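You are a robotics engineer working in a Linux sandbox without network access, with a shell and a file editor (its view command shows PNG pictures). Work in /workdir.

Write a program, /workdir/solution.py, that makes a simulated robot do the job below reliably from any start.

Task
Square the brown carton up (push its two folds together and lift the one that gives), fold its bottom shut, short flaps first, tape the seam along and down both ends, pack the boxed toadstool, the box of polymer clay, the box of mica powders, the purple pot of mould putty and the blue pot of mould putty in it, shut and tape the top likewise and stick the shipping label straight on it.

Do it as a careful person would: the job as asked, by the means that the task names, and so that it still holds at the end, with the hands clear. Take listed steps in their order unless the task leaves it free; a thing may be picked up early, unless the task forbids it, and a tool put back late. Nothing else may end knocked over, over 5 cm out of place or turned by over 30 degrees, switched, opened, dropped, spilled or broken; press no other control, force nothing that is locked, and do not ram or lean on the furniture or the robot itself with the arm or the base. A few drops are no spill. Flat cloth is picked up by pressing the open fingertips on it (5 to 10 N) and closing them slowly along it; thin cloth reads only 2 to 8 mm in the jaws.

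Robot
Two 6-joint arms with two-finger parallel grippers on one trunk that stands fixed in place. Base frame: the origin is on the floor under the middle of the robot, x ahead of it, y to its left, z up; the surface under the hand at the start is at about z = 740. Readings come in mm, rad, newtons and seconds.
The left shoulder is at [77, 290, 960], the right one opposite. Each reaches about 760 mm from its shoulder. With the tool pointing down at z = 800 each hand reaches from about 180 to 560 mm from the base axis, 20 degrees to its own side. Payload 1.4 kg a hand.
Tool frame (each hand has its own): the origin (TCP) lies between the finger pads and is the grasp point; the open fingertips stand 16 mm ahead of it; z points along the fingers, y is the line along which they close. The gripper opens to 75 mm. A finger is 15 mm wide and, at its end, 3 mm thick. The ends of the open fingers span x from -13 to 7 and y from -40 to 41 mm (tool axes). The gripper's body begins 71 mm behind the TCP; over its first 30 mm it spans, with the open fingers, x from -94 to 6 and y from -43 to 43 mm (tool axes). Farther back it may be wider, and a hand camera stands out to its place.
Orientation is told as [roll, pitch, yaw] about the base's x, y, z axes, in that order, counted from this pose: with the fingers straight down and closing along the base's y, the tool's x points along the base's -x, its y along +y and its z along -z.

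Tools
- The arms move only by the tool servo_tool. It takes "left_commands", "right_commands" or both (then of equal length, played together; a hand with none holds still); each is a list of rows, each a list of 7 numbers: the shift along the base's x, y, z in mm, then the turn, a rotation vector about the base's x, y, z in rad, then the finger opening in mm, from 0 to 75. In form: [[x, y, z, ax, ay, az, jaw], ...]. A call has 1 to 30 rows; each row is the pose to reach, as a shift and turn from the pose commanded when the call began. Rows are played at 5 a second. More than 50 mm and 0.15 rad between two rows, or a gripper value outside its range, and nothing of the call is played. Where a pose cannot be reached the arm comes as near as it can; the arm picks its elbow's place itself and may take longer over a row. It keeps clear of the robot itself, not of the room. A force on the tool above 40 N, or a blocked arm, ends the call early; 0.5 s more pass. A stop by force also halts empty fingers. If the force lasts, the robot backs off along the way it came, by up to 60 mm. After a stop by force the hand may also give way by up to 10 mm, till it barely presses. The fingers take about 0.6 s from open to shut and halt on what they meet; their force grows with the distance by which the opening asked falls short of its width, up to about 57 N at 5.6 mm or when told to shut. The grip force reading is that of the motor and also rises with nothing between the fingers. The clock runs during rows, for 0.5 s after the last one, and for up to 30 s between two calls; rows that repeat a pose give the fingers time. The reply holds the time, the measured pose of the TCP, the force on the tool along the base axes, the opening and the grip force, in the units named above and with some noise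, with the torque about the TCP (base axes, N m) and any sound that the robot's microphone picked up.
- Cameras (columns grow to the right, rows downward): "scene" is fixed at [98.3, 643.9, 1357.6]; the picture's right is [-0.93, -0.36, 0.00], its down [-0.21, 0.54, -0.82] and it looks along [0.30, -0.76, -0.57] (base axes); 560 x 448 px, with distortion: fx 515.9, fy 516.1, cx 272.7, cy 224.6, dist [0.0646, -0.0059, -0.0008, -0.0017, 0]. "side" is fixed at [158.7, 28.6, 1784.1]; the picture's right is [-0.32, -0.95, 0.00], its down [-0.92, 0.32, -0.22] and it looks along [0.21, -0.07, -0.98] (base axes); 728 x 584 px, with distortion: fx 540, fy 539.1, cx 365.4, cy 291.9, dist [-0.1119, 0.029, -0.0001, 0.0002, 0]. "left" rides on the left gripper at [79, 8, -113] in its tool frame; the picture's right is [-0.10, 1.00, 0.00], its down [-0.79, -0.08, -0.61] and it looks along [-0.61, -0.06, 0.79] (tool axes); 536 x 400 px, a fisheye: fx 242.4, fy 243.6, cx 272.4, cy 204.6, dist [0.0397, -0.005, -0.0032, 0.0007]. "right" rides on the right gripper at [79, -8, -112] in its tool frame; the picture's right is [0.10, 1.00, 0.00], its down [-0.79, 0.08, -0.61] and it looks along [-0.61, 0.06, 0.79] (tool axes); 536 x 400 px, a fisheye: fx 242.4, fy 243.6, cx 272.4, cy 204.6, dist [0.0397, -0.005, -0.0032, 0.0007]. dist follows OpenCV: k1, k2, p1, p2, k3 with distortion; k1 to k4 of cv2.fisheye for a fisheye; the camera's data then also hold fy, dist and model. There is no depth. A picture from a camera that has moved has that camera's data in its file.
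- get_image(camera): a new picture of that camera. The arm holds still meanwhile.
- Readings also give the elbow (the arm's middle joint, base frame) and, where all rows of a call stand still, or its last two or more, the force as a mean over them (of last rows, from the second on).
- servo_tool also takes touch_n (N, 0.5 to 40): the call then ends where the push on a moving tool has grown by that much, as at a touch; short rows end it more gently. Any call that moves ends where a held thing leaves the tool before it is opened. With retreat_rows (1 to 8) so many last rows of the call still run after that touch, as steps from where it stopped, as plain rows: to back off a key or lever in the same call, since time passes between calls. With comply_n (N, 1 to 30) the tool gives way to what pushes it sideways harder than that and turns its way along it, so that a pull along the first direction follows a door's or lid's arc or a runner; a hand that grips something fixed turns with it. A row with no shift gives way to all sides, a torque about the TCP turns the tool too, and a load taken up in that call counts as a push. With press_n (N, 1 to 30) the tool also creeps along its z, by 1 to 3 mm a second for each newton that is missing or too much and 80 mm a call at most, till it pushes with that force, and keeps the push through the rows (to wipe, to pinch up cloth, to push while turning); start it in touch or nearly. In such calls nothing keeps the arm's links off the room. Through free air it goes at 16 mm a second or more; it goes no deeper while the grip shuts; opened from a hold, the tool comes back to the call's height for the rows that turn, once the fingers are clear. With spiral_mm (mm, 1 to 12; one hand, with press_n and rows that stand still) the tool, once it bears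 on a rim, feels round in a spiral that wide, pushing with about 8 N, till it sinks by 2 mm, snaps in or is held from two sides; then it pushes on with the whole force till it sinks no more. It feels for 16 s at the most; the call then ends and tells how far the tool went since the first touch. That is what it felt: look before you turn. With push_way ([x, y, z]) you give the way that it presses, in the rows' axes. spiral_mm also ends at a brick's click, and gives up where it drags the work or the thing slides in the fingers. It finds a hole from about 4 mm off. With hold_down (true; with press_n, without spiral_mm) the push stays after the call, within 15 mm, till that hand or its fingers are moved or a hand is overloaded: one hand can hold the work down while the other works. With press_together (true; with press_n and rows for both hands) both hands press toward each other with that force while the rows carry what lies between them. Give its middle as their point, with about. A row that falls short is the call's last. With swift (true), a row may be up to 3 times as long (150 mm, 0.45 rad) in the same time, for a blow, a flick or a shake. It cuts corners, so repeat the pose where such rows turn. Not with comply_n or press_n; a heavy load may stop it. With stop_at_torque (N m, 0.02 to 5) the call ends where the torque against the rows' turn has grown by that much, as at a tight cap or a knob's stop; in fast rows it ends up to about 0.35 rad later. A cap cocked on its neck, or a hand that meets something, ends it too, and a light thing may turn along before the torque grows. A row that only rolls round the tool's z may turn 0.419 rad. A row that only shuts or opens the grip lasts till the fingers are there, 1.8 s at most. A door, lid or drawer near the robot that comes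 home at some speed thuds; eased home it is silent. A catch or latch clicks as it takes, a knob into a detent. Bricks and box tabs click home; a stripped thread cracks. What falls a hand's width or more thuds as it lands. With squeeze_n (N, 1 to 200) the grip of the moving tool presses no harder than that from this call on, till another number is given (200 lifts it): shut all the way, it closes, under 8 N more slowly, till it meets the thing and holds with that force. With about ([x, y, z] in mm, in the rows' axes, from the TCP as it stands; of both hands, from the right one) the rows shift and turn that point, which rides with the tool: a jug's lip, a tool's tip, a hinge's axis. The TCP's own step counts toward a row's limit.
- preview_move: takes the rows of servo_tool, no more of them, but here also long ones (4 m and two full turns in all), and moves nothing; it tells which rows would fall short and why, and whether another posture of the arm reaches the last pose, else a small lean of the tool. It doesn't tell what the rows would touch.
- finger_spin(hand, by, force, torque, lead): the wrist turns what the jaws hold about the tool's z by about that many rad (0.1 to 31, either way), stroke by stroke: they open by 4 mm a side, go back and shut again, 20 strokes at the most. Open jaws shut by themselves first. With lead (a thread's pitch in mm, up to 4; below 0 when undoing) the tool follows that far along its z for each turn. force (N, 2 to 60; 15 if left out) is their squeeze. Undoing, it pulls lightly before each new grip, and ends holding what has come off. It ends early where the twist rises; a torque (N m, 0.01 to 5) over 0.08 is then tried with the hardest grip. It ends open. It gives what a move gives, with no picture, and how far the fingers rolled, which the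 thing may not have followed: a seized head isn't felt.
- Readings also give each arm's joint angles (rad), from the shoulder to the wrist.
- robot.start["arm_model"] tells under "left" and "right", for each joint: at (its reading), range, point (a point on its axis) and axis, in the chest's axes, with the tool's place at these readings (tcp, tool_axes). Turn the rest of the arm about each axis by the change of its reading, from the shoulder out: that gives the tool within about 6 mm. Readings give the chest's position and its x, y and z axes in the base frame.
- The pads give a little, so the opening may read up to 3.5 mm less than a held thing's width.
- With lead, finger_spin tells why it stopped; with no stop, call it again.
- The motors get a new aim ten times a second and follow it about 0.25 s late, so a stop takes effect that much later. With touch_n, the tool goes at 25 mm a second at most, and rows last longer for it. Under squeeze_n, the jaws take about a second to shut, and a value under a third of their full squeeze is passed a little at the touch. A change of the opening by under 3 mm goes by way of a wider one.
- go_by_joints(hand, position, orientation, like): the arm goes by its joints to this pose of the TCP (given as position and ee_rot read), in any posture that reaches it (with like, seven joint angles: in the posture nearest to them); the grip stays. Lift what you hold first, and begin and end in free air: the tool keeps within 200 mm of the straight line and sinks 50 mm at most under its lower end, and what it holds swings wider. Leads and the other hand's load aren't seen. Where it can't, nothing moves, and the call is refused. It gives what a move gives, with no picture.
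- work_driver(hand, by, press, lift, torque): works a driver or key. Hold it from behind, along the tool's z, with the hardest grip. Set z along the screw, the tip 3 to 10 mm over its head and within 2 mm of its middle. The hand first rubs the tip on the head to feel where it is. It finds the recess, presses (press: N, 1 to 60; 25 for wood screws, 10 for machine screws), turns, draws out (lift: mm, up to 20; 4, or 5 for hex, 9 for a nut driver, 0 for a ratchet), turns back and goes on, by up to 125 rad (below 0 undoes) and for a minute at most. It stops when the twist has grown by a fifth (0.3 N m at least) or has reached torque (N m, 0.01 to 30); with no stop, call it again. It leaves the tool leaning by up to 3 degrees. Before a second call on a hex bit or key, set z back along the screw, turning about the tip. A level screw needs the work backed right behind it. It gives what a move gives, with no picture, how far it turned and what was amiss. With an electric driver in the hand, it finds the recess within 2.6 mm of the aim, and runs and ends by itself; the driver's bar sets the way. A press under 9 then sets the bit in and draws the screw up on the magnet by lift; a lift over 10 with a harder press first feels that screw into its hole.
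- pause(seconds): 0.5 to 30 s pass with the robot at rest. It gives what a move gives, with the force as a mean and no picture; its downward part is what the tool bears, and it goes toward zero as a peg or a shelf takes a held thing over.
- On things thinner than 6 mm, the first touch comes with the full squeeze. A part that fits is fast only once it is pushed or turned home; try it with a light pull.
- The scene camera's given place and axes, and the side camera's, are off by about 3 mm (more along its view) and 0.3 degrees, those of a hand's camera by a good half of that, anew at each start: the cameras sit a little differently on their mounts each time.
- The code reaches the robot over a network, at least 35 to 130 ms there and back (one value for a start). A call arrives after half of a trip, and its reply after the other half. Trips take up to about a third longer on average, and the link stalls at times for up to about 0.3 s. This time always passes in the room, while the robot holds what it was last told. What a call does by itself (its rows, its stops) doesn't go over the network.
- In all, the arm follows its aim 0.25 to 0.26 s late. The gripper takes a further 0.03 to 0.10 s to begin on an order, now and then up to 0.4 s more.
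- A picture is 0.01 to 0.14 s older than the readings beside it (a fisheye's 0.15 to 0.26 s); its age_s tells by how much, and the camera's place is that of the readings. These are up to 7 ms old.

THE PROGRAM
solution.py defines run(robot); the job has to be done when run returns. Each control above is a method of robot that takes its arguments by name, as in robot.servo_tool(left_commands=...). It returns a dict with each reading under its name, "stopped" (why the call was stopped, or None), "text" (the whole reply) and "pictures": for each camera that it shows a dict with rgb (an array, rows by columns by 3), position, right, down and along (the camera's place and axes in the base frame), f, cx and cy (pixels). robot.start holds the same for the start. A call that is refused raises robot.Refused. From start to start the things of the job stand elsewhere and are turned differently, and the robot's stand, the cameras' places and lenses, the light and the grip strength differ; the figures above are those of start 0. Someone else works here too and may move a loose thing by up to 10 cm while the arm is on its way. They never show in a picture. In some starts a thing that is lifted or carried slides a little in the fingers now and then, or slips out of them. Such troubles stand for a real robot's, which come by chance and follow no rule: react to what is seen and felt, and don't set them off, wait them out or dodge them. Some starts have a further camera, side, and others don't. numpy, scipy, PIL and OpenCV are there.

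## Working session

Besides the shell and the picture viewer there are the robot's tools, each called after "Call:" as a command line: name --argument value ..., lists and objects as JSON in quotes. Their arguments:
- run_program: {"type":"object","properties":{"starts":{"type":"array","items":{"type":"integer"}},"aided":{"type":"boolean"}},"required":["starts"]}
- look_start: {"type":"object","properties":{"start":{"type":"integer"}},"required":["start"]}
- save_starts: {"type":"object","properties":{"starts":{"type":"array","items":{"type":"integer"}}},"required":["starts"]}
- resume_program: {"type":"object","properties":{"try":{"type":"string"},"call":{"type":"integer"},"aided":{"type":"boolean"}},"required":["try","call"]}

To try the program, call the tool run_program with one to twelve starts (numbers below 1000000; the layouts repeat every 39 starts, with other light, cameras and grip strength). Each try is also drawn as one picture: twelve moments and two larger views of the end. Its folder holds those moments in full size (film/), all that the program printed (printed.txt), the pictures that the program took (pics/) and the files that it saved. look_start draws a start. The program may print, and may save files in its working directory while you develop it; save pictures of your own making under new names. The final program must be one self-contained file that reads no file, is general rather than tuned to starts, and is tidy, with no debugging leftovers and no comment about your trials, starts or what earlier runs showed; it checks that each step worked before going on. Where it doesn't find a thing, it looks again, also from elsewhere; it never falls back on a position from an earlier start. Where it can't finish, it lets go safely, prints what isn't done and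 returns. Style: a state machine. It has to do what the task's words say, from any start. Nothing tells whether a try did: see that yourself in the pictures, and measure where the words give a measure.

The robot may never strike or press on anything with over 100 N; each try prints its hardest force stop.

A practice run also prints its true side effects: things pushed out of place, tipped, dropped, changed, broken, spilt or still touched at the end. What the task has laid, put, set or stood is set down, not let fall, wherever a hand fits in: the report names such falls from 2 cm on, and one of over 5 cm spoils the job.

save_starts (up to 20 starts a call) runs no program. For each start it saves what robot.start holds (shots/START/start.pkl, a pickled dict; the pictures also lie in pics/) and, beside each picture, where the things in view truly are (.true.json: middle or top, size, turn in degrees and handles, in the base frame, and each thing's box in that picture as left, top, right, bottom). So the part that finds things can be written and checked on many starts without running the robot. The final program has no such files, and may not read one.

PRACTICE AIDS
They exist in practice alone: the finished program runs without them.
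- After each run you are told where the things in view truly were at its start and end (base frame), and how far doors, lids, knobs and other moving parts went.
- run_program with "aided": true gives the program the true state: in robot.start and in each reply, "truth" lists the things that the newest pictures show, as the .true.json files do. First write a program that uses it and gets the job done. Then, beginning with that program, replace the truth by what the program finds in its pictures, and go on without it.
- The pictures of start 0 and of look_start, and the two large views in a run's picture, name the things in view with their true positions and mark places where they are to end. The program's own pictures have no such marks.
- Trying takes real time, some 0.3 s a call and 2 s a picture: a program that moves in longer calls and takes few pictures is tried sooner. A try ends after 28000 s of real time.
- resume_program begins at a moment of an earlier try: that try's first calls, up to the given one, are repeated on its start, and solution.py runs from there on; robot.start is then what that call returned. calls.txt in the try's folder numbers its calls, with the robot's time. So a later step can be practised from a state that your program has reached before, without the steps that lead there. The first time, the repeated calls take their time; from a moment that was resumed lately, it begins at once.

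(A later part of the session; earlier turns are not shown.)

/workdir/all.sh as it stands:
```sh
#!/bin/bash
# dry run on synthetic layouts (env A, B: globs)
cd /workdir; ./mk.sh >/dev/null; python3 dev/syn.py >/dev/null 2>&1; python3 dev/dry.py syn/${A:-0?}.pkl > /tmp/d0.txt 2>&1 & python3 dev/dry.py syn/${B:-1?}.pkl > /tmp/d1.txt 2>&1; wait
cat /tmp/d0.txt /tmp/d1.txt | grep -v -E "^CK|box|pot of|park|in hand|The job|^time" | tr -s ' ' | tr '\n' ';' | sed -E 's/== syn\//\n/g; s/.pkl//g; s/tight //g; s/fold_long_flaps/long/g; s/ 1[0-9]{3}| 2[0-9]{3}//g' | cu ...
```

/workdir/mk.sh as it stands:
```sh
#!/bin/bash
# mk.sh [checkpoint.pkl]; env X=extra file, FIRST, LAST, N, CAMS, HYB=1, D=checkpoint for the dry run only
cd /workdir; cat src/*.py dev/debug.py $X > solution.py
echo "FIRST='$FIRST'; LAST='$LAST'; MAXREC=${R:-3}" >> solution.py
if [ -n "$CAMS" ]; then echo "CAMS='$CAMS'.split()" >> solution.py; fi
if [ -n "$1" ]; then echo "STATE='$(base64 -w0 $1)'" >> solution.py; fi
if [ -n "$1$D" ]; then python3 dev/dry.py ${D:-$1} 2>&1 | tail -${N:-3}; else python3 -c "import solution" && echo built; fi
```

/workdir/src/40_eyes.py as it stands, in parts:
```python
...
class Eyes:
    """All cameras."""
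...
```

```bash
cd /workdir && ./all.sh
```

```text
00; long left 0.03; long left -0.31; label 0.45 40 21 -1;inspect: the right arm finds no free way;TROUBLE [('inspect',), ('find',), ('stand_back',), ('go',)] ;Not done: sticking the label on, putting 
01; long left 0.06; long left -0.30; label 0.49 35 13 -1;
02; long left 0.13; long left -0.08; label 1.03 -40 21 1;
03; long left 0.00; long left -0.31; label 1.04 -30 21 1;
04; long left 0.00; long left -0.31; label 0.68 -25 29 1;
05; long left 0.00; long left -0.31; label 0.51 40 9 -1;
06; long left 0.22; long left -0.30; label 1.01 40 21 -1;
07; long left 0.19; long left -0.28; label 0.40 -25 29 1;
08; long left 0.00; long left -0.31; label 0.66 -25 21 1;
09; long left 0.00; long left -0.31; label 0.64 45 13 -1;
10; long left 0.00; long left -0.31; label 0.69 -25 29 1;
11; long left 0.10; long left -0.29; label 0.75 35 9 -1;
12; long left 0.00; long left -0.31; label 0.78 40 21 -1;
13; long left 0.09; long left -0.29; label -0.21 75 21 -1;
14; long left 0.00; long left -0.31; label 0.71 45 21 -1;
15; label 0.47 45 9 -1;
16; long left 0.00; long left -0.31; label 0.71 45 21 -1;
17; long left 0.25; long left -0.29; label 0.86 -25 29 1;
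18; long left 0.09; long left -0.29; label 0.63 -25 29 1;
19; long left 0.17; long left -0.28; label 0.64 -45 9 1;
```

Call:
save_starts --starts '[1001,5002,20003,77777,300004,500005,999998,123456]'

```text
shots/1001: start.pkl, pics/000_scene.true.json, pics/000_right.true.json, pics/000_left.true.json, pics/000_side.true.json
shots/5002: start.pkl, pics/000_scene.true.json, pics/000_right.true.json, pics/000_left.true.json, pics/000_side.true.json
shots/20003: start.pkl, pics/000_scene.true.json, pics/000_right.true.json, pics/000_left.true.json, pics/000_side.true.json
shots/77777: start.pkl, pics/000_scene.true.json, pics/000_right.true.json, pics/000_left.true.json, pics/000_side.true.json
shots/300004: start.pkl, pics/000_scene.true.json, pics/000_right.true.json, pics/000_left.true.json, pics/000_side.true.json
shots/500005: start.pkl, pics/000_scene.true.json, pics/000_right.true.json, pics/000_left.true.json, pics/000_side.true.json
shots/999998: start.pkl, pics/000_scene.true.json, pics/000_right.true.json, pics/000_left.true.json, pics/000_side.true.json
shots/123456: start.pkl, pics/000_scene.true.json, pics/000_right.true.json, pics/000_left.true.json, pics/000_side.true.json
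```

```bash
cd /workdir && cat > /tmp/noside.py <<'E'
_Eyes=Eyes.__init__
def _e(s,rig): _Eyes(s,rig); s.cameras.pop('side',None)
Eyes.__init__=_e
E
cp /tmp/noside.py dev/; R=14 X=dev/noside.py ./mk.sh; df -h . | tail -1; du -sh runs
```

```text
built
/dev/vda        252G   34G   48G  41% /
32G	runs
```

Call:
run_program --starts '[112,114,113,82,83,90,91,78,107,79,87,89]'

```text
start 112: the program ran to its end; ended at 1046 s after 675 calls; force stops 0; side effects: none; picture: runs/091_start112/film.png
truly, at the start (base frame, mm): brown carton middle [355.0, -15.0, 742.0], turned -90.0 degrees; boxed toadstool middle [393.0, 170.0, 761.0], turned 73.0 degrees; brown carton inside top [310.0, -15.0, 818.0], turned -90.0 degrees; box of polymer clay middle [205.0, 271.0, 757.0], turned 159.0 degrees; box of mica powders middle [360.0, 256.0, 756.0], turned -159.0 degrees; pot of mould putty middle [267.0, 145.0, 761.0], turned -128.0 degrees; pot of mould putty middle [461.0, 301.0, 761.0], turned -155.0 degrees; shipping label middle [525.0, -335.0, 815.0], turned -90.0 degrees; brown carton back wall middle [355.0, -165.0, 751.0], turned to 178.0 degrees (shut 90.0, open 0.0); brown carton back bottom flap middle [266.0, -165.0, 751.0], turned to 0.0 degrees (shut 90.0, open 0.0); brown carton left wall middle [355.0, 15.0, 748.0], turned to 2.0 degrees (shut 90.0, open 0.0); brown carton front bottom flap middle [266.0, -15.0, 742.0], turned to 0.0 degrees (shut 90.0, open 0.0); brown carton left bottom flap middle [270.0, 15.0, 748.0], turned to 0.0 degrees (shut 90.0, open 0.0); brown carton right wall middle [355.0, -195.0, 744.0], turned to 2.0 degrees (shut 90.0, open 0.0); brown carton right bottom flap middle [270.0, -195.0, 744.0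], turned to -0.0 degrees (shut 90.0, open 0.0); brown carton back top flap middle [444.0, -165.0, 751.0], turned to 0.0 degrees (shut 90.0, open 0.0)
truly, at the end (base frame, mm): brown carton middle [350.0, -176.0, 866.0], turned -51.0 degrees; boxed toadstool middle [393.0, 173.0, 761.0], turned 74.0 degrees; brown carton inside top [410.0, -128.0, 911.0], turned -51.0 degrees; box of polymer clay middle [205.0, 271.0, 757.0], turned 159.0 degrees; box of mica powders middle [360.0, 256.0, 756.0], turned -159.0 degrees; pot of mould putty middle [267.0, 145.0, 761.0], turned -128.0 degrees; pot of mould putty middle [461.0, 301.0, 761.0], turned -155.0 degrees; shipping label middle [525.0, -335.0, 815.0], turned -90.0 degrees; brown carton left bottom flap middle [367.0, -76.0, 915.0], turned to 88.0 degrees (shut 90.0, open 0.0); brown carton back bottom flap middle [448.0, -101.0, 940.0], turned to 52.5 degrees (shut 90.0, open 0.0); brown carton left wall middle [344.0, -46.0, 866.0], turned to 88.9 degrees (shut 90.0, open 0.0); brown carton front bottom flap middle [374.0, -157.0, 940.0], turned to 53.1 degrees (shut 90.0, open 0.0); brown carton right bottom flap middle [454.0, -182.0, 915.0], turned to 87.9 degrees (shut 90.0, open 0.0); brown carton back wall middle [472.0, -82.0, 866.0], turned to 91.1 degrees (shut 90.0, open 0.0); brown carton right wall middle [478.0, -213.0, 866.0], turned to 88.9 degrees (shut 90.0, open 0.0); brown carton left top flap middle [344.0, -46.0, 782.0], turned to 0.0 degrees (shut 90.0, open 0.0)
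truly, parts that move: brown carton back wall turns from 90 (shut) to 0 (open) degrees: 178 at the start, 45 to 178 on the way, 91.1 at the end; brown carton back bottom flap turns from 90 (shut) to 0 (open) degrees: 0 at the start, -21 to 90.3 on the way, 52.5 at the end; brown carton left wall turns from 90 (shut) to 0 (open) degrees: 2 at the start, 2 to 135 on the way, 88.9 at the end; brown carton front bottom flap turns from 90 (shut) to 0 (open) degrees: 0 at the start, -2.7 to 90.3 on the way, 53.1 at the end; brown carton left bottom flap turns from 90 (shut) to 0 (open) degrees: 0 at the start, 0 to 151.1 on the way, 88 at the end; brown carton right wall turns from 90 (shut) to 0 (open) degrees: 2 at the start, 2 to 135 on the way, 88.9 at the end; brown carton right bottom flap turns from 90 (shut) to 0 (open) degrees: -0 at the start, -1.8 to 134.6 on the way, 87.9 at the end; brown carton back top flap turns from 90 (shut) to 0 (open) degrees: 0 at the start, -0.1 to 1.1 on the way, 1 at the end

start 114: the program ran to its end; ended at 1552 s after 815 calls; force stops 0; side effects: none; picture: runs/091_start114/film.png
truly, at the start (base frame, mm): brown carton middle [373.0, -182.0, 742.0], turned -87.0 degrees; boxed toadstool middle [483.0, 1.0, 761.0], turned -3.0 degrees; brown carton inside top [329.0, -185.0, 818.0], turned -87.0 degrees; box of polymer clay middle [534.0, 100.0, 757.0], turned -160.0 degrees; box of mica powders middle [612.0, -55.0, 756.0], turned 131.0 degrees; pot of mould putty middle [321.0, 14.0, 761.0], turned -24.0 degrees; pot of mould putty middle [399.0, 102.0, 761.0], turned 14.0 degrees; shipping label middle [693.0, -413.0, 815.0], turned -124.0 degrees; brown carton back wall middle [381.0,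 -332.0, 751.0], turned to 178.0 degrees (shut 90.0, open 0.0); brown carton back bottom flap middle [292.0, -337.0, 751.0], turned to 0.0 degrees (shut 90.0, open 0.0); brown carton right wall middle [382.0, -362.0, 744.0], turned to 2.0 degrees (shut 90.0, open 0.0); brown carton back top flap middle [469.0, -328.0, 751.0], turned to 0.0 degrees (shut 90.0, open 0.0); brown carton right bottom flap middle [297.0, -366.0, 744.0], turned to -0.0 degrees (shut 90.0, open 0.0); brown carton right top flap middle [467.0, -358.0, 744.0], turned to -0.0 degrees (shut 90.0, open 0.0); brown carton left wall middle [372.0, -152.0, 748.0], turned to 2.0 degrees (shut 90.0, open 0.0); brown carton front bottom flap middle [285.0, -187.0, 742.0], turned to 0.0 degrees (shut 90.0, open 0.0)
truly, at the end (base frame, mm): brown carton middle [491.0, -151.0, 792.0], turned -55.0 degrees; boxed toadstool middle [439.0, -266.0, 768.0], turned -58.0 degrees; brown carton inside top [428.0, -194.0, 748.0], turned -55.0 degrees; box of polymer clay middle [501.0, -226.0, 764.0], turned 125.0 degrees; box of mica powders middle [380.0, -177.0, 763.0], turned -55.0 degrees; pot of mould putty middle [416.0, -117.0, 768.0], turned 156.0 degrees; pot of mould putty middle [456.0, -171.0, 764.0], turned 23.0 degrees; shipping label middle [457.0, -175.0, 845.0], turned -146.0 degrees; brown carton right top flap middle [468.0, -254.0, 839.0], turned to 89.8 degrees (shut 90.0, open 0.0); brown carton left top flap middle [391.0, -139.0, 839.0], turned to 89.8 degrees (shut 90.0, open 0.0); brown carton back top flap middle [399.0, -220.0, 843.0], turned to 90.0 degrees (shut 90.0, open 0.0); brown carton left wall middle [369.0, -109.0, 792.0], turned to 88.1 degrees (shut 90.0, open 0.0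); brown carton front top flap middle [460.0, -173.0, 843.0], turned to 90.2 degrees (shut 90.0, open 0.0); brown carton right wall middle [490.0, -284.0, 792.0], turned to 88.1 degrees (shut 90.0, open 0.0); brown carton back wall middle [368.0, -242.0, 792.0], turned to 91.9 degrees (shut 90.0, open 0.0); brown carton left bottom flap middle [391.0, -139.0, 745.0], turned to 89.7 degrees (shut 90.0, open 0.0)
truly, parts that move: brown carton back wall turns from 90 (shut) to 0 (open) degrees: 178 at the start, 45 to 178 on the way, 91.9 at the end; brown carton back bottom flap turns from 90 (shut) to 0 (open) degrees: 0 at the start, -20.7 to 90.3 on the way, 90 at the end; brown carton right wall turns from 90 (shut) to 0 (open) degrees: 2 at the start, 2 to 135 on the way, 88.1 at the end; brown carton back top flap turns from 90 (shut) to 0 (open) degrees: 0 at the start, -2.3 to 90.3 on the way, 90 at the end; brown carton right bottom flap turns from 90 (shut) to 0 (open) degrees: -0 at the start, -2.1 to 133.2 on the way, 89.7 at the end; brown carton right top flap turns from 90 (shut) to 0 (open) degrees: -0 at the start, -1.8 to 130.1 on the way, 89.8 at the end; brown carton left wall turns from 90 (shut) to 0 (open) degrees: 2 at the start, 2 to 135 on the way, 88.1 at the end; brown carton front bottom flap turns from 90 (shut) to 0 (open) degrees: 0 at the start, -3.6 to 90.3 on the way, 90 at the end

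start 113: the program ran to its end; ended at 1661 s after 913 calls; force stops 1, the hardest at 40 N; side effects: none; picture: runs/091_start113/film.png
truly, at the start (base frame, mm): brown carton middle [405.0, -65.0, 742.0], turned -90.0 degrees; boxed toadstool middle [414.0, 155.0, 761.0], turned -103.0 degrees; brown carton inside top [360.0, -65.0, 818.0], turned -90.0 degrees; box of polymer clay middle [492.0, 203.0, 757.0], turned 85.0 degrees; box of mica powders middle [570.0, 126.0, 756.0], turned 69.0 degrees; pot of mould putty middle [245.0, 98.0, 761.0], turned 159.0 degrees; pot of mould putty middle [336.0, 212.0, 761.0], turned -94.0 degrees; shipping label middle [575.0, -385.0, 815.0], turned -90.0 degrees; brown carton back bottom flap middle [316.0, -215.0, 751.0], turned to 0.0 degrees (shut 90.0, open 0.0); brown carton front bottom flap middle [316.0, -65.0, 742.0], turned to 0.0 degrees (shut 90.0, open 0.0); brown carton left bottom flap middle [320.0, -35.0, 748.0], turned to 0.0 degrees (shut 90.0, open 0.0); brown carton back wall middle [405.0, -215.0, 751.0], turned to 178.0 degrees (shut 90.0, open 0.0); brown carton right bottom flap middle [320.0, -245.0, 744.0], turned to -0.0 degrees (shut 90.0, open 0.0); brown carton left wall middle [405.0, -35.0, 748.0], turned to 2.0 degrees (shut 90.0, open 0.0); brown carton right wall middle [405.0, -245.0, 744.0], turned to 2.0 degrees (shut 90.0, open 0.0); brown carton back top flap middle [494.0, -215.0, 751.0], turned to 0.0 degrees (shut 90.0, open 0.0)
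truly, at the end (base frame, mm): brown carton middle [498.0, -78.0, 792.0], turned -53.0 degrees; boxed toadstool middle [448.0, -196.0, 768.0], turned -51.0 degrees; brown carton inside top [437.0, -124.0, 748.0], turned -53.0 degrees; box of polymer clay middle [506.0, -157.0, 764.0], turned 130.0 degrees; box of mica powders middle [388.0, -106.0, 763.0], turned 129.0 degrees; shipping label middle [470.0, -107.0, 845.0], turned 37.0 degrees; brown carton right top flap middle [479.0, -181.0, 839.0], turned to 89.9 degrees (shut 90.0, open 0.0); brown carton back top flap middle [408.0, -150.0, 843.0], turned to 89.7 degrees (shut 90.0, open 0.0); brown carton left top flap middle [397.0, -70.0, 839.0], turned to 89.9 degrees (shut 90.0, open 0.0); brown carton front top flap middle [468.0, -101.0, 843.0], turned to 90.2 degrees (shut 90.0, open 0.0); brown carton right wall middle [502.0, -211.0, 792.0], turned to 88.6 degrees (shut 90.0, open 0.0); brown carton left wall middle [374.0, -40.0, 792.0], turned to 88.6 degrees (shut 90.0, open 0.0); brown carton back wall middle [378.0, -173.0, 792.0], turned to 91.4 degrees (shut 90.0, open 0.0); brown carton right bottom flap middle [479.0, -181.0, 745.0], turned to 89.7 degrees (shut 90.0, open 0.0); brown carton left bottom flap middle [397.0, -70.0, 745.0], turned to 89.7 degrees (shut 90.0, open 0.0); label feeder middle [601.0, -385.0, 777.0], turned -90.0 degrees
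truly, parts that move: brown carton back bottom flap turns from 90 (shut) to 0 (open) degrees: 0 at the start, -20.2 to 90.3 on the way, 90 at the end; brown carton front bottom flap turns from 90 (shut) to 0 (open) degrees: 0 at the start, -4.6 to 90.3 on the way, 90 at the end; brown carton left bottom flap turns from 90 (shut) to 0 (open) degrees: 0 at the start, 0 to 153.3 on the way, 89.7 at the end; brown carton back wall turns from 90 (shut) to 0 (open) degrees: 178 at the start, 45 to 178 on the way, 91.4 at the end; brown carton right bottom flap turns from 90 (shut) to 0 (open) degrees: -0 at the start, -2 to 131.2 on the way, 89.7 at the end; brown carton left wall turns from 90 (shut) to 0 (open) degrees: 2 at the start, 2 to 135 on the way, 88.6 at the end; brown carton right wall turns from 90 (shut) to 0 (open) degrees: 2 at the start, 2 to 135 on the way, 88.6 at the end; brown carton back top flap turns from 90 (shut) to 0 (open) degrees: 0 at the start, -4.4 to 90.3 on the way, 89.7 at the end

start 82: the program ran to its end; ended at 1537 s after 818 calls; force stops 0; side effects: none; picture: runs/091_start82/film.png
truly, at the start (base frame, mm): brown carton middle [399.0, -61.0, 742.0], turned -98.0 degrees; boxed toadstool middle [530.0, 244.0, 761.0], turned -168.0 degrees; brown carton inside top [355.0, -55.0, 818.0], turned -98.0 degrees; box of polymer clay middle [382.0, 249.0, 757.0], turned 69.0 degrees; box of mica powders middle [463.0, 113.0, 756.0], turned 71.0 degrees; pot of mould putty middle [333.0, 157.0, 761.0], turned 127.0 degrees; pot of mould putty middle [278.0, 260.0, 761.0], turned 25.0 degrees; shipping label middle [615.0, -261.0, 815.0], turned -69.0 degrees; red tape gun middle [374.0, -439.0, 769.0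], turned 13.0 degrees; brown carton left bottom flap middle [319.0, -20.0, 748.0], turned to 0.0 degrees (shut 90.0, open 0.0); brown carton right bottom flap middle [290.0, -228.0, 744.0], turned to -0.0 degrees (shut 90.0, open 0.0); brown carton right wall middle [374.0, -240.0, 744.0], turned to 2.0 degrees (shut 90.0, open 0.0); brown carton left wall middle [403.0, -32.0, 748.0], turned to 2.0 degrees (shut 90.0, open 0.0); brown carton back bottom flap middle [291.0, -198.0, 751.0], turned to 0.0 degrees (shut 90.0, open 0.0); brown carton back wall middle [379.0, -210.0, 751.0], turned to 178.0 degrees (shut 90.0, open 0.0); brown carton front bottom flap middle [311.0, -49.0, 742.0], turned to 0.0 degrees (shut 90.0, open 0.0)
truly, at the end (base frame, mm): brown carton middle [483.0, -51.0, 792.0], turned -49.0 degrees; boxed toadstool middle [441.0, -170.0, 768.0], turned 134.0 degrees; brown carton inside top [424.0, -101.0, 748.0], turned -49.0 degrees; box of polymer clay middle [497.0, -129.0, 764.0], turned -52.0 degrees; box of mica powders middle [376.0, -84.0, 763.0], turned -47.0 degrees; pot of mould putty middle [409.0, -31.0, 768.0], turned -166.0 degrees; pot of mould putty middle [453.0, -73.0, 764.0], turned 159.0 degrees; shipping label middle [454.0, -83.0, 845.0], turned 41.0 degrees; brown carton left top flap middle [382.0, -50.0, 839.0], turned to 89.8 degrees (shut 90.0, open 0.0); brown carton front top flap middle [454.0, -76.0, 843.0], turned to 90.2 degrees (shut 90.0, open 0.0); brown carton right top flap middle [470.0, -155.0, 839.0], turned to 89.8 degrees (shut 90.0, open 0.0); brown carton back top flap middle [398.0, -129.0, 843.0], turned to 89.9 degrees (shut 90.0, open 0.0); brown carton left wall middle [356.0, -21.0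, 792.0], turned to 88.5 degrees (shut 90.0, open 0.0); brown carton right wall middle [495.0, -183.0, 792.0], turned to 88.5 degrees (shut 90.0, open 0.0); brown carton back wall middle [369.0, -154.0, 792.0], turned to 91.5 degrees (shut 90.0, open 0.0); red tape gun middle [375.0, -442.0, 769.0], turned 13.0 degrees
truly, parts that move: brown carton left bottom flap turns from 90 (shut) to 0 (open) degrees: 0 at the start, 0 to 148.8 on the way, 89.7 at the end; brown carton right bottom flap turns from 90 (shut) to 0 (open) degrees: -0 at the start, -1.9 to 138 on the way, 89.7 at the end; brown carton right wall turns from 90 (shut) to 0 (open) degrees: 2 at the start, 2 to 135 on the way, 88.5 at the end; brown carton left wall turns from 90 (shut) to 0 (open) degrees: 2 at the start, 2 to 135 on the way, 88.5 at the end; brown carton back bottom flap turns from 90 (shut) to 0 (open) degrees: 0 at the start, -18.8 to 90.3 on the way, 90 at the end; brown carton back wall turns from 90 (shut) to 0 (open) degrees: 178 at the start, 45 to 178 on the way, 91.5 at the end; brown carton front bottom flap turns from 90 (shut) to 0 (open) degrees: 0 at the start, -2.5 to 90.3 on the way, 90 at the end; brown carton right top flap turns from 90 (shut) to 0 (open) degrees: -0 at the start, -11.7 to 130.1 on the way, 89.8 at the end

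start 83: the program ran to its end; ended at 1771 s after 1108 calls; force stops 0; side effects: none; picture: runs/091_start83/film.png
truly, at the start (base frame, mm): brown carton middle [444.0, -36.0, 742.0], turned -78.0 degrees; boxed toadstool middle [385.0, 163.0, 761.0], turned 111.0 degrees; brown carton inside top [400.0, -45.0, 818.0], turned -78.0 degrees; box of polymer clay middle [360.0, 265.0, 757.0], turned 131.0 degrees; box of mica powders middle [536.0, 164.0, 756.0], turned -78.0 degrees; pot of mould putty middle [513.0, 282.0, 761.0], turned 99.0 degrees; pot of mould putty middle [272.0, 195.0, 761.0], turned 169.0 degrees; shipping label middle [664.0, -318.0, 815.0], turned -96.0 degrees; brown carton left bottom flap middle [355.0, -23.0, 748.0], turned to 0.0 degrees (shut 90.0, open 0.0); brown carton front bottom flap middle [357.0, -54.0, 742.0], turned to 0.0 degrees (shut 90.0, open 0.0); brown carton left wall middle [438.0, -6.0, 748.0], turned to 2.0 degrees (shut 90.0, open 0.0); brown carton back bottom flap middle [387.0, -201.0, 751.0], turned to 0.0 degrees (shut 90.0, open 0.0); brown carton right bottom flap middle [397.0, -229.0, 744.0], turned to -0.0 degrees (shut 90.0, open 0.0); brown carton back wall middle [474.0, -183.0, 751.0], turned to 178.0 degrees (shut 90.0, open 0.0); brown carton left top flap middle [521.0, 11.0, 748.0], turned to 0.0 degrees (shut 90.0, open 0.0); brown carton front top flap middle [531.0, -18.0, 742.0], turned to 0.0 degrees (shut 90.0, open 0.0)
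truly, at the end (base frame, mm): brown carton middle [474.0, -53.0, 792.0], turned -47.0 degrees; boxed toadstool middle [436.0, -172.0, 768.0], turned 138.0 degrees; brown carton inside top [417.0, -105.0, 748.0], turned -47.0 degrees; box of mica powders middle [367.0, -89.0, 763.0], turned 134.0 degrees; shipping label middle [664.0, -318.0, 815.0], turned -96.0 degrees; brown carton front top flap middle [451.0, -74.0, 866.0], turned to 52.8 degrees (shut 90.0, open 0.0); brown carton left top flap middle [373.0, -56.0, 840.0], turned to 88.3 degrees (shut 90.0, open 0.0); brown carton back top flap middle [386.0, -140.0, 866.0], turned to 52.9 degrees (shut 90.0, open 0.0); brown carton right top flap middle [465.0, -158.0, 840.0], turned to 88.3 degrees (shut 90.0, open 0.0); brown carton left wall middle [346.0, -29.0, 792.0], turned to 88.4 degrees (shut 90.0, open 0.0); brown carton right wall middle [492.0, -185.0, 792.0], turned to 88.4 degrees (shut 90.0, open 0.0); brown carton back wall middle [364.0, -161.0, 792.0], turned to 91.6 degrees (shut 90.0, open 0.0); brown carton left bottom flap middle [373.0, -56.0, 745.0], turned to 89.7 degrees (shut 90.0, open 0.0); brown carton front bottom flap middle [446.0, -79.0, 742.0], turned to 90.0 degrees (shut 90.0, open 0.0); brown carton right bottom flap middle [465.0, -158.0, 745.0], turned to 89.7 degrees (shut 90.0, open 0.0); brown carton back bottom flap middle [392.0, -135.0, 742.0], turned to 90.0 degrees (shut 90.0, open 0.0)
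truly, parts that move: brown carton left bottom flap turns from 90 (shut) to 0 (open) degrees: 0 at the start, 0 to 153.5 on the way, 89.7 at the end; brown carton front bottom flap turns from 90 (shut) to 0 (open) degrees: 0 at the start, -2.8 to 90.3 on the way, 90 at the end; brown carton left wall turns from 90 (shut) to 0 (open) degrees: 2 at the start, 2 to 135 on the way, 88.4 at the end; brown carton back bottom flap turns from 90 (shut) to 0 (open) degrees: 0 at the start, -20.4 to 90.3 on the way, 90 at the end; brown carton right bottom flap turns from 90 (shut) to 0 (open) degrees: -0 at the start, -0 to 133.5 on the way, 89.7 at the end; brown carton back wall turns from 90 (shut) to 0 (open) degrees: 178 at the start, 45 to 178 on the way, 91.6 at the end; brown carton left top flap turns from 90 (shut) to 0 (open) degrees: 0 at the start, -8.8 to 130 on the way, 88.3 at the end; brown carton front top flap turns from 90 (shut) to 0 (open) degrees: 0 at the start, -19.2 to 90.3 on the way, 52.8 at the end

start 90: the program ran to its end; ended at 1785 s after 944 calls; force stops 1, the hardest at 40 N; side effects: none; picture: runs/091_start90/film.png
truly, at the start (base frame, mm): brown carton middle [472.0, -22.0, 742.0], turned -77.0 degrees; boxed toadstool middle [517.0, 166.0, 761.0], turned 159.0 degrees; brown carton inside top [428.0, -32.0, 818.0], turned -77.0 degrees; box of polymer clay middle [404.0, 241.0, 757.0], turned 113.0 degrees; box of mica powders middle [603.0, 194.0, 756.0], turned 75.0 degrees; pot of mould putty middle [348.0, 100.0, 761.0], turned -169.0 degrees; pot of mould putty middle [317.0, 232.0, 761.0], turned -6.0 degrees; shipping label middle [670.0, -359.0, 815.0], turned -123.0 degrees; brown carton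 front bottom flap middle [385.0, -41.0, 742.0], turned to 0.0 degrees (shut 90.0, open 0.0); brown carton left bottom flap middle [382.0, -11.0, 748.0], turned to 0.0 degrees (shut 90.0, open 0.0); brown carton back bottom flap middle [418.0, -188.0, 751.0], turned to 0.0 degrees (shut 90.0, open 0.0); brown carton right bottom flap middle [428.0, -216.0, 744.0], turned to -0.0 degrees (shut 90.0, open 0.0); brown carton left wall middle [465.0, 7.0, 748.0], turned to 2.0 degrees (shut 90.0, open 0.0); brown carton back wall middle [505.0, -168.0, 751.0], turned to 178.0 degrees (shut 90.0, open 0.0); brown carton right wall middle [511.0, -198.0, 744.0], turned to 2.0 degrees (shut 90.0, open 0.0); brown carton left top flap middle [548.0, 26.0, 748.0], turned to 0.0 degrees (shut 90.0, open 0.0)
truly, at the end (base frame, mm): brown carton middle [479.0, -51.0, 792.0], turned -44.0 degrees; boxed toadstool middle [446.0, -172.0, 768.0], turned 139.0 degrees; box of polymer clay middle [502.0, -124.0, 764.0], turned 137.0 degrees; box of mica powders middle [373.0, -95.0, 763.0], turned -40.0 degrees; pot of mould putty middle [405.0, -40.0, 768.0], turned -99.0 degrees; pot of mould putty middle [454.0, -71.0, 764.0], turned 126.0 degrees; shipping label middle [448.0, -84.0, 845.0], turned -135.0 degrees; brown carton right top flap middle [475.0, -156.0, 839.0], turned to 89.8 degrees (shut 90.0, open 0.0); brown carton right wall middle [503.0, -182.0, 792.0], turned to 88.6 degrees (shut 90.0, open 0.0); brown carton front top flap middle [453.0, -78.0, 843.0], turned to 90.2 degrees (shut 90.0, open 0.0); brown carton left top flap middle [378.0, -58.0, 839.0], turned to 89.8 degrees (shut 90.0, open 0.0); brown carton back top flap middle [401.0, -136.0, 843.0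], turned to 89.9 degrees (shut 90.0, open 0.0); red tape gun middle [406.0, -423.0, 769.0], turned -9.0 degrees; brown carton back wall middle [374.0, -163.0, 792.0], turned to 91.4 degrees (shut 90.0, open 0.0); brown carton left wall middle [350.0, -32.0, 792.0], turned to 88.6 degrees (shut 90.0, open 0.0); label feeder middle [692.0, -373.0, 777.0], turned -123.0 degrees
truly, parts that move: brown carton front bottom flap turns from 90 (shut) to 0 (open) degrees: 0 at the start, -4.1 to 90.3 on the way, 90 at the end; brown carton left bottom flap turns from 90 (shut) to 0 (open) degrees: 0 at the start, 0 to 162.7 on the way, 89.7 at the end; brown carton back bottom flap turns from 90 (shut) to 0 (open) degrees: 0 at the start, -19.9 to 90.3 on the way, 90 at the end; brown carton right bottom flap turns from 90 (shut) to 0 (open) degrees: -0 at the start, -1.9 to 129.6 on the way, 89.7 at the end; brown carton left wall turns from 90 (shut) to 0 (open) degrees: 2 at the start, 2 to 135 on the way, 88.6 at the end; brown carton back wall turns from 90 (shut) to 0 (open) degrees: 178 at the start, 45 to 178 on the way, 91.4 at the end; brown carton right wall turns from 90 (shut) to 0 (open) degrees: 2 at the start, 2 to 135 on the way, 88.6 at the end; brown carton left top flap turns from 90 (shut) to 0 (open) degrees: 0 at the start, -12.9 to 130 on the way, 89.8 at the end

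start 91: the program ran to its end; ended at 2064 s after 1258 calls; force stops 0; side effects: none; picture: runs/091_start91/film.png
truly, at the start (base frame, mm): brown carton middle [521.0, -9.0, 742.0], turned -104.0 degrees; boxed toadstool middle [523.0, 158.0, 761.0], turned 6.0 degrees; brown carton inside top [478.0, 1.0, 818.0], turned -104.0 degrees; box of polymer clay middle [652.0, 173.0, 757.0], turned 32.0 degrees; box of mica powders middle [511.0, 277.0, 756.0], turned -39.0 degrees; pot of mould putty middle [412.0, 246.0, 761.0], turned -110.0 degrees; pot of mould putty middle [395.0, 355.0, 761.0], turned -168.0 degrees; shipping label middle [712.0, -186.0, 815.0], turned -120.0 degrees; red tape gun middle [464.0, -333.0, 769.0], turned 0.0 degrees; brown carton left bottom flap middle [446.0, 40.0, 748.0], turned to 0.0 degrees (shut 90.0, open 0.0); brown carton right bottom flap middle [396.0, -164.0, 744.0], turned to -0.0 degrees (shut 90.0, open 0.0); brown carton front bottom flap middle [435.0, 12.0, 742.0], turned to 0.0 degrees (shut 90.0, open 0.0); brown carton back bottom flap middle [400.0, -134.0, 751.0], turned to 0.0 degrees (shut 90.0, open 0.0); brown carton left wall middle [528.0, 20.0, 748.0], turned to 2.0 degrees (shut 90.0, open 0.0); brown carton back wall middle [486.0, -155.0, 751.0], turned to 178.0 degrees (shut 90.0, open 0.0); brown carton back top flap middle [572.0, -176.0, 751.0], turned to 0.0 degrees (shut 90.0, open 0.0)
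truly, at the end (base frame, mm): brown carton middle [534.0, -1.0, 792.0], turned -43.0 degrees; boxed toadstool middle [507.0, -125.0, 768.0], turned -38.0 degrees; brown carton inside top [482.0, -57.0, 748.0], turned -43.0 degrees; box of polymer clay middle [560.0, -75.0, 764.0], turned -41.0 degrees; box of mica powders middle [433.0, -47.0, 763.0], turned 141.0 degrees; pot of mould putty middle [457.0, 15.0, 768.0], turned -22.0 degrees; pot of mould putty middle [508.0, -26.0, 766.0], turned 70.0 degrees; shipping label middle [567.0, -451.0, 740.0], turned -112.0 degrees; brown carton left top flap middle [433.0, -12.0, 839.0], turned to 90.0 degrees (shut 90.0, open 0.0); brown carton back top flap middle [458.0, -88.0, 843.0], turned to 90.1 degrees (shut 90.0, open 0.0); brown carton right top flap middle [533.0, -105.0, 839.0], turned to 90.0 degrees (shut 90.0, open 0.0); brown carton front top flap middle [508.0, -29.0, 843.0], turned to 90.3 degrees (shut 90.0, open 0.0); brown carton left wall middle [404.0, 14.0, 792.0], turned to 88.9 degrees (shut 90.0, open 0.0); brown carton back wall middle [432.0, -116.0, 792.0], turned to 91.1 degrees (shut 90.0, open 0.0); brown carton right wall middle [562.0, -131.0, 792.0], turned to 88.9 degrees (shut 90.0, open 0.0); brown carton left bottom flap middle [433.0, -12.0, 745.0], turned to 89.7 degrees (shut 90.0, open 0.0)
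truly, parts that move: brown carton left bottom flap turns from 90 (shut) to 0 (open) degrees: 0 at the start, 0 to 147.8 on the way, 89.7 at the end; brown carton right bottom flap turns from 90 (shut) to 0 (open) degrees: -0 at the start, -1.7 to 135.5 on the way, 89.7 at the end; brown carton front bottom flap turns from 90 (shut) to 0 (open) degrees: 0 at the start, -2.6 to 90.3 on the way, 90 at the end; brown carton back bottom flap turns from 90 (shut) to 0 (open) degrees: 0 at the start, -17.7 to 90.3 on the way, 90 at the end; brown carton left wall turns from 90 (shut) to 0 (open) degrees: 2 at the start, 2 to 135 on the way, 88.9 at the end; brown carton back wall turns from 90 (shut) to 0 (open) degrees: 178 at the start, 45 to 178 on the way, 91.1 at the end; brown carton back top flap turns from 90 (shut) to 0 (open) degrees: 0 at the start, -8.3 to 90.3 on the way, 90.1 at the end; brown carton left top flap turns from 90 (shut) to 0 (open) degrees: 0 at the start, -17.4 to 130.1 on the way, 90 at the end

start 78: the program ran to its end; ended at 1701 s after 1079 calls; force stops 1, the hardest at 40 N; side effects: none; picture: runs/091_start78/film.png
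truly, at the start (base frame, mm): brown carton middle [304.0, -113.0, 742.0], turned -85.0 degrees; boxed toadstool middle [444.0, 34.0, 761.0], turned -29.0 degrees; brown carton inside top [260.0, -116.0, 818.0], turned -85.0 degrees; box of polymer clay middle [561.0, 48.0, 757.0], turned -9.0 degrees; box of mica powders middle [473.0, 170.0, 756.0], turned 106.0 degrees; pot of mould putty middle [385.0, 164.0, 761.0], turned 79.0 degrees; pot of mould putty middle [298.0, 50.0, 761.0], turned 152.0 degrees; shipping label middle [606.0, -346.0, 815.0], turned -109.0 degrees; brown carton back wall middle [316.0, -262.0, 751.0], turned to 178.0 degrees (shut 90.0, open 0.0); brown carton back top flap middle [405.0, -255.0, 751.0], turned to 0.0 degrees (shut 90.0, open 0.0); brown carton front top flap middle [393.0, -106.0, 742.0], turned to 0.0 degrees (shut 90.0, open 0.0); brown carton left wall middle [302.0, -83.0, 748.0], turned to 2.0 degrees (shut 90.0, open 0.0); brown carton left top flap middle [386.0, -76.0, 748.0], turned to 0.0 degrees (shut 90.0, open 0.0); brown carton back bottom flap middle [228.0, -269.0, 751.0], turned to 0.0 degrees (shut 90.0, open 0.0); brown carton front bottom flap middle [216.0, -120.0, 742.0], turned to 0.0 degrees (shut 90.0, open 0.0); brown carton left bottom flap middle [217.0, -90.0, 748.0], turned to 0.0 degrees (shut 90.0, open 0.0)
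truly, at the end (base frame, mm): brown carton middle [465.0, -120.0, 792.0], turned -56.0 degrees; boxed toadstool middle [408.0, -234.0, 768.0], turned -55.0 degrees; brown carton inside top [401.0, -163.0, 748.0], turned -56.0 degrees; box of polymer clay middle [475.0, -199.0, 764.0], turned -49.0 degrees; box of mica powders middle [350.0, -141.0, 763.0], turned -52.0 degrees; pot of mould putty middle [432.0, -144.0, 764.0], turned -157.0 degrees; pot of mould putty middle [392.0, -96.0, 768.0], turned -158.0 degrees; shipping label middle [343.0, -413.0, 740.0], turned -172.0 degrees; brown carton right top flap middle [440.0, -222.0, 839.0], turned to 90.0 degrees (shut 90.0, open 0.0); brown carton left top flap middle [364.0, -108.0, 839.0], turned to 90.0 degrees (shut 90.0, open 0.0); brown carton front top flap middle [433.0, -141.0, 843.0], turned to 90.3 degrees (shut 90.0, open 0.0); brown carton back top flap middle [371.0, -188.0, 843.0], turned to 90.1 degrees (shut 90.0, open 0.0); brown carton right wall middle [462.0, -253.0, 792.0], turned to 88.3 degrees (shut 90.0, open 0.0); brown carton left wall middle [342.0, -77.0, 792.0], turned to 88.3 degrees (shut 90.0, open 0.0); brown carton back wall middle [340.0, -210.0, 792.0], turned to 91.7 degrees (shut 90.0, open 0.0); brown carton left bottom flap middle [364.0, -108.0, 745.0], turned to 89.7 degrees (shut 90.0, open 0.0)
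truly, parts that move: brown carton back wall turns from 90 (shut) to 0 (open) degrees: 178 at the start, 45 to 178 on the way, 91.7 at the end; brown carton back top flap turns from 90 (shut) to 0 (open) degrees: 0 at the start, -6.1 to 90.3 on the way, 90.1 at the end; brown carton front top flap turns from 90 (shut) to 0 (open) degrees: 0 at the start, -18.1 to 90.3 on the way, 90.3 at the end; brown carton left wall turns from 90 (shut) to 0 (open) degrees: 2 at the start, 2 to 135 on the way, 88.3 at the end; brown carton left top flap turns from 90 (shut) to 0 (open) degrees: 0 at the start, -10.3 to 130.1 on the way, 90 at the end; brown carton back bottom flap turns from 90 (shut) to 0 (open) degrees: 0 at the start, -21.9 to 90.3 on the way, 90 at the end; brown carton front bottom flap turns from 90 (shut) to 0 (open) degrees: 0 at the start, -1.5 to 90.3 on the way, 90 at the end; brown carton left bottom flap turns from 90 (shut) to 0 (open) degrees: 0 at the start, 0 to 154.7 on the way, 89.7 at the end

start 107: the program ran to its end; ended at 1727 s after 950 calls; force stops 0; side effects: none; picture: runs/091_start107/film.png
truly, at the start (base frame, mm): brown carton middle [505.0, -165.0, 742.0], turned -90.0 degrees; boxed toadstool middle [475.0, 139.0, 761.0], turned -97.0 degrees; brown carton inside top [460.0, -165.0, 818.0], turned -90.0 degrees; box of polymer clay middle [381.0, 106.0, 757.0], turned -102.0 degrees; box of mica powders middle [529.0, 40.0, 756.0], turned -66.0 degrees; pot of mould putty middle [432.0, -3.0, 761.0], turned -177.0 degrees; pot of mould putty middle [597.0, 129.0, 761.0], turned -74.0 degrees; shipping label middle [675.0, -485.0, 815.0], turned -90.0 degrees; brown carton front bottom flap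 middle [416.0, -165.0, 742.0], turned to 0.0 degrees (shut 90.0, open 0.0); brown carton left bottom flap middle [420.0, -135.0, 748.0], turned to 0.0 degrees (shut 90.0, open 0.0); brown carton back bottom flap middle [416.0, -315.0, 751.0], turned to 0.0 degrees (shut 90.0, open 0.0); brown carton left wall middle [505.0, -135.0, 748.0], turned to 2.0 degrees (shut 90.0, open 0.0); brown carton back wall middle [505.0, -315.0, 751.0], turned to 178.0 degrees (shut 90.0, open 0.0); brown carton left top flap middle [590.0, -135.0, 748.0], turned to 0.0 degrees (shut 90.0, open 0.0); brown carton front top flap middle [594.0, -165.0, 742.0], turned to 0.0 degrees (shut 90.0, open 0.0); brown carton back top flap middle [594.0, -315.0, 751.0], turned to 0.0 degrees (shut 90.0, open 0.0)
truly, at the end (base frame, mm): brown carton middle [545.0, -130.0, 792.0], turned -50.0 degrees; boxed toadstool middle [500.0, -247.0, 768.0], turned 133.0 degrees; brown carton inside top [486.0, -179.0, 748.0], turned -50.0 degrees; box of polymer clay middle [561.0, -203.0, 764.0], turned 133.0 degrees; box of mica powders middle [439.0, -162.0, 763.0], turned 133.0 degrees; pot of mould putty middle [473.0, -107.0, 768.0], turned -36.0 degrees; pot of mould putty middle [514.0, -151.0, 766.0], turned 91.0 degrees; shipping label middle [514.0, -162.0, 845.0], turned 41.0 degrees; brown carton right top flap middle [531.0, -234.0, 839.0], turned to 89.9 degrees (shut 90.0, open 0.0); brown carton back top flap middle [459.0, -207.0, 843.0], turned to 89.9 degrees (shut 90.0, open 0.0); brown carton front top flap middle [516.0, -154.0, 843.0], turned to 90.2 degrees (shut 90.0, open 0.0); brown carton right wall middle [556.0, -262.0, 792.0], turned to 88.4 degrees (shut 90.0, open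 0.0); brown carton left top flap middle [444.0, -127.0, 839.0], turned to 89.9 degrees (shut 90.0, open 0.0); brown carton back wall middle [430.0, -231.0, 792.0], turned to 91.6 degrees (shut 90.0, open 0.0); brown carton left wall middle [418.0, -99.0, 792.0], turned to 88.4 degrees (shut 90.0, open 0.0); brown carton back bottom flap middle [459.0, -207.0, 742.0], turned to 90.0 degrees (shut 90.0, open 0.0)
truly, parts that move: brown carton front bottom flap turns from 90 (shut) to 0 (open) degrees: 0 at the start, -2.7 to 90.3 on the way, 90 at the end; brown carton left bottom flap turns from 90 (shut) to 0 (open) degrees: 0 at the start, 0 to 148.8 on the way, 89.7 at the end; brown carton back bottom flap turns from 90 (shut) to 0 (open) degrees: 0 at the start, -20 to 90.3 on the way, 90 at the end; brown carton left wall turns from 90 (shut) to 0 (open) degrees: 2 at the start, 2 to 135 on the way, 88.4 at the end; brown carton back wall turns from 90 (shut) to 0 (open) degrees: 178 at the start, 45 to 178 on the way, 91.6 at the end; brown carton left top flap turns from 90 (shut) to 0 (open) degrees: 0 at the start, -14.1 to 130 on the way, 89.9 at the end; brown carton front top flap turns from 90 (shut) to 0 (open) degrees: 0 at the start, -22.2 to 90.3 on the way, 90.2 at the end; brown carton back top flap turns from 90 (shut) to 0 (open) degrees: 0 at the start, -8 to 90.3 on the way, 89.9 at the end

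start 79: the program ran to its end; ended at 1591 s after 811 calls; force stops 0; side effects: none; picture: runs/091_start79/film.png
truly, at the start (base frame, mm): brown carton middle [505.0, 35.0, 742.0], turned -90.0 degrees; boxed toadstool middle [611.0, 346.0, 761.0], turned 155.0 degrees; brown carton inside top [460.0, 35.0, 818.0], turned -90.0 degrees; box of polymer clay middle [553.0, 222.0, 757.0], turned -32.0 degrees; box of mica powders middle [638.0, 186.0, 756.0], turned -100.0 degrees; pot of mould putty middle [460.0, 227.0, 761.0], turned 107.0 degrees; pot of mould putty middle [417.0, 336.0, 761.0], turned 17.0 degrees; shipping label middle [675.0, -285.0, 815.0], turned -90.0 degrees; brown carton back bottom flap middle [416.0, -115.0, 751.0], turned to 0.0 degrees (shut 90.0, open 0.0); brown carton right bottom flap middle [420.0, -145.0, 744.0], turned to -0.0 degrees (shut 90.0, open 0.0); brown carton front bottom flap middle [416.0, 35.0, 742.0], turned to 0.0 degrees (shut 90.0, open 0.0); brown carton left bottom flap middle [420.0, 65.0, 748.0], turned to 0.0 degrees (shut 90.0, open 0.0); brown carton back wall middle [505.0, -115.0, 751.0], turned to 178.0 degrees (shut 90.0, open 0.0); brown carton right wall middle [505.0, -145.0, 744.0], turned to 2.0 degrees (shut 90.0, open 0.0); brown carton left wall middle [505.0, 65.0, 748.0], turned to 2.0 degrees (shut 90.0, open 0.0); brown carton back top flap middle [594.0, -115.0, 751.0], turned to 0.0 degrees (shut 90.0, open 0.0)
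truly, at the end (base frame, mm): brown carton middle [524.0, -20.0, 792.0], turned -41.0 degrees; boxed toadstool middle [497.0, -145.0, 768.0], turned 135.0 degrees; brown carton inside top [474.0, -77.0, 748.0], turned -41.0 degrees; box of polymer clay middle [552.0, -95.0, 764.0], turned -43.0 degrees; box of mica powders middle [420.0, -69.0, 763.0], turned -38.0 degrees; pot of mould putty middle [446.0, -12.0, 768.0], turned 176.0 degrees; shipping label middle [496.0, -57.0, 845.0], turned -132.0 degrees; brown carton right top flap middle [527.0, -125.0, 839.0], turned to 89.8 degrees (shut 90.0, open 0.0); brown carton left top flap middle [425.0, -33.0, 839.0], turned to 89.8 degrees (shut 90.0, open 0.0); brown carton back top flap middle [452.0, -110.0, 843.0], turned to 89.9 degrees (shut 90.0, open 0.0); brown carton right wall middle [556.0, -149.0, 792.0], turned to 88.1 degrees (shut 90.0, open 0.0); brown carton front top flap middle [499.0, -48.0, 843.0], turned to 90.1 degrees (shut 90.0, open 0.0); brown carton left wall middle [395.0, -9.0, 792.0], turned to 88.1 degrees (shut 90.0, open 0.0); red tape gun middle [472.0, -381.0, 769.0], turned 6.0 degrees; brown carton back wall middle [427.0, -138.0, 792.0], turned to 91.9 degrees (shut 90.0, open 0.0); label feeder middle [701.0, -285.0, 777.0], turned -90.0 degrees
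truly, parts that move: brown carton back bottom flap turns from 90 (shut) to 0 (open) degrees: 0 at the start, -18.3 to 90.3 on the way, 90 at the end; brown carton right bottom flap turns from 90 (shut) to 0 (open) degrees: -0 at the start, -1.6 to 142.4 on the way, 89.7 at the end; brown carton front bottom flap turns from 90 (shut) to 0 (open) degrees: 0 at the start, -2.5 to 90.3 on the way, 90 at the end; brown carton left bottom flap turns from 90 (shut) to 0 (open) degrees: 0 at the start, 0 to 154.4 on the way, 89.7 at the end; brown carton back wall turns from 90 (shut) to 0 (open) degrees: 178 at the start, 45 to 178 on the way, 91.9 at the end; brown carton right wall turns from 90 (shut) to 0 (open) degrees: 2 at the start, 2 to 135 on the way, 88.1 at the end; brown carton left wall turns from 90 (shut) to 0 (open) degrees: 2 at the start, 2 to 135 on the way, 88.1 at the end; brown carton back top flap turns from 90 (shut) to 0 (open) degrees: 0 at the start, -8.2 to 90.3 on the way, 89.9 at the end

start 87: the program ran to its end; ended at 1218 s after 748 calls; force stops 0; side effects: none; picture: runs/091_start87/film.png
truly, at the start (base frame, mm): brown carton middle [383.0, -53.0, 742.0], turned -87.0 degrees; boxed toadstool middle [448.0, 262.0, 761.0], turned 85.0 degrees; brown carton inside top [339.0, -55.0, 818.0], turned -87.0 degrees; box of polymer clay middle [533.0, 253.0, 757.0], turned 92.0 degrees; box of mica powders middle [514.0, 155.0, 756.0], turned -89.0 degrees; pot of mould putty middle [313.0, 126.0, 761.0], turned 2.0 degrees; pot of mould putty middle [294.0, 224.0, 761.0], turned -162.0 degrees; shipping label middle [663.0, -245.0, 815.0], turned -99.0 degrees; red tape gun middle [365.0, -391.0, 769.0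], turned 27.0 degrees; brown carton left wall middle [381.0, -23.0, 748.0], turned to 2.0 degrees (shut 90.0, open 0.0); brown carton left bottom flap middle [297.0, -27.0, 748.0], turned to 0.0 degrees (shut 90.0, open 0.0); brown carton left top flap middle [466.0, -18.0, 748.0], turned to 0.0 degrees (shut 90.0, open 0.0); brown carton right bottom flap middle [308.0, -237.0, 744.0], turned to -0.0 degrees (shut 90.0, open 0.0); brown carton front bottom flap middle [294.0, -58.0, 742.0], turned to 0.0 degrees (shut 90.0, open 0.0); brown carton back bottom flap middle [303.0, -207.0, 751.0], turned to 0.0 degrees (shut 90.0, open 0.0); brown carton front top flap middle [472.0, -48.0, 742.0], turned to 0.0 degrees (shut 90.0, open 0.0)
truly, at the end (base frame, mm): brown carton middle [526.0, 2.0, 743.0], turned -86.0 degrees; boxed toadstool middle [448.0, 262.0, 761.0], turned 85.0 degrees; brown carton inside top [479.0, -1.0, 819.0], turned -86.0 degrees; box of polymer clay middle [533.0, 253.0, 757.0], turned 92.0 degrees; box of mica powders middle [514.0, 160.0, 756.0], turned -87.0 degrees; pot of mould putty middle [313.0, 126.0, 761.0], turned 2.0 degrees; pot of mould putty middle [294.0, 224.0, 761.0], turned -162.0 degrees; shipping label middle [663.0, -245.0, 815.0], turned -99.0 degrees; brown carton back wall middle [521.0, -1.0, 897.0], turned to 91.2 degrees (shut 90.0, open 0.0); brown carton back top flap middle [609.0, 4.0, 900.0], turned to 0.8 degrees (shut 90.0, open 0.0); brown carton left wall middle [516.0, 107.0, 820.0], turned to 88.8 degrees (shut 90.0, open 0.0); brown carton left top flap middle [601.0, 112.0, 823.0], turned to 0.3 degrees (shut 90.0, open 0.0); brown carton right wall middle [530.0, -106.0, 820.0], turned to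 88.8 degrees (shut 90.0, open 0.0); brown carton right top flap middle [615.0, -101.0, 823.0], turned to 0.3 degrees (shut 90.0, open 0.0); brown carton back bottom flap middle [471.0, -5.0, 857.0], turned to 89.9 degrees (shut 90.0, open 0.0); brown carton left bottom flap middle [472.0, 66.0, 818.0], turned to 89.8 degrees (shut 90.0, open 0.0)
truly, parts that move: brown carton left wall turns from 90 (shut) to 0 (open) degrees: 2 at the start, 2 to 135 on the way, 88.8 at the end; brown carton left bottom flap turns from 90 (shut) to 0 (open) degrees: 0 at the start, 0 to 153 on the way, 89.8 at the end; brown carton left top flap turns from 90 (shut) to 0 (open) degrees: 0 at the start, 0 to 0.5 on the way, 0.3 at the end; brown carton right bottom flap turns from 90 (shut) to 0 (open) degrees: -0 at the start, -2.6 to 135.2 on the way, 89.8 at the end; brown carton front bottom flap turns from 90 (shut) to 0 (open) degrees: 0 at the start, -2.4 to 90.3 on the way, 90.1 at the end; brown carton back bottom flap turns from 90 (shut) to 0 (open) degrees: 0 at the start, -21 to 90.3 on the way, 89.9 at the end; brown carton front top flap turns from 90 (shut) to 0 (open) degrees: 0 at the start, -20.7 to 1.7 on the way, -3.4 at the end; brown carton back wall turns from 90 (shut) to 0 (open) degrees: 178 at the start, 45 to 178 on the way, 91.2 at the end

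start 89: the program ran to its end; ended at 1575 s after 862 calls; force stops 0; side effects: pk putty a was dropped, not set down; box of mica powders was let fall 3 cm into its place; pot of mould putty was let fall 15 cm into its place; picture: runs/091_start89/film.png
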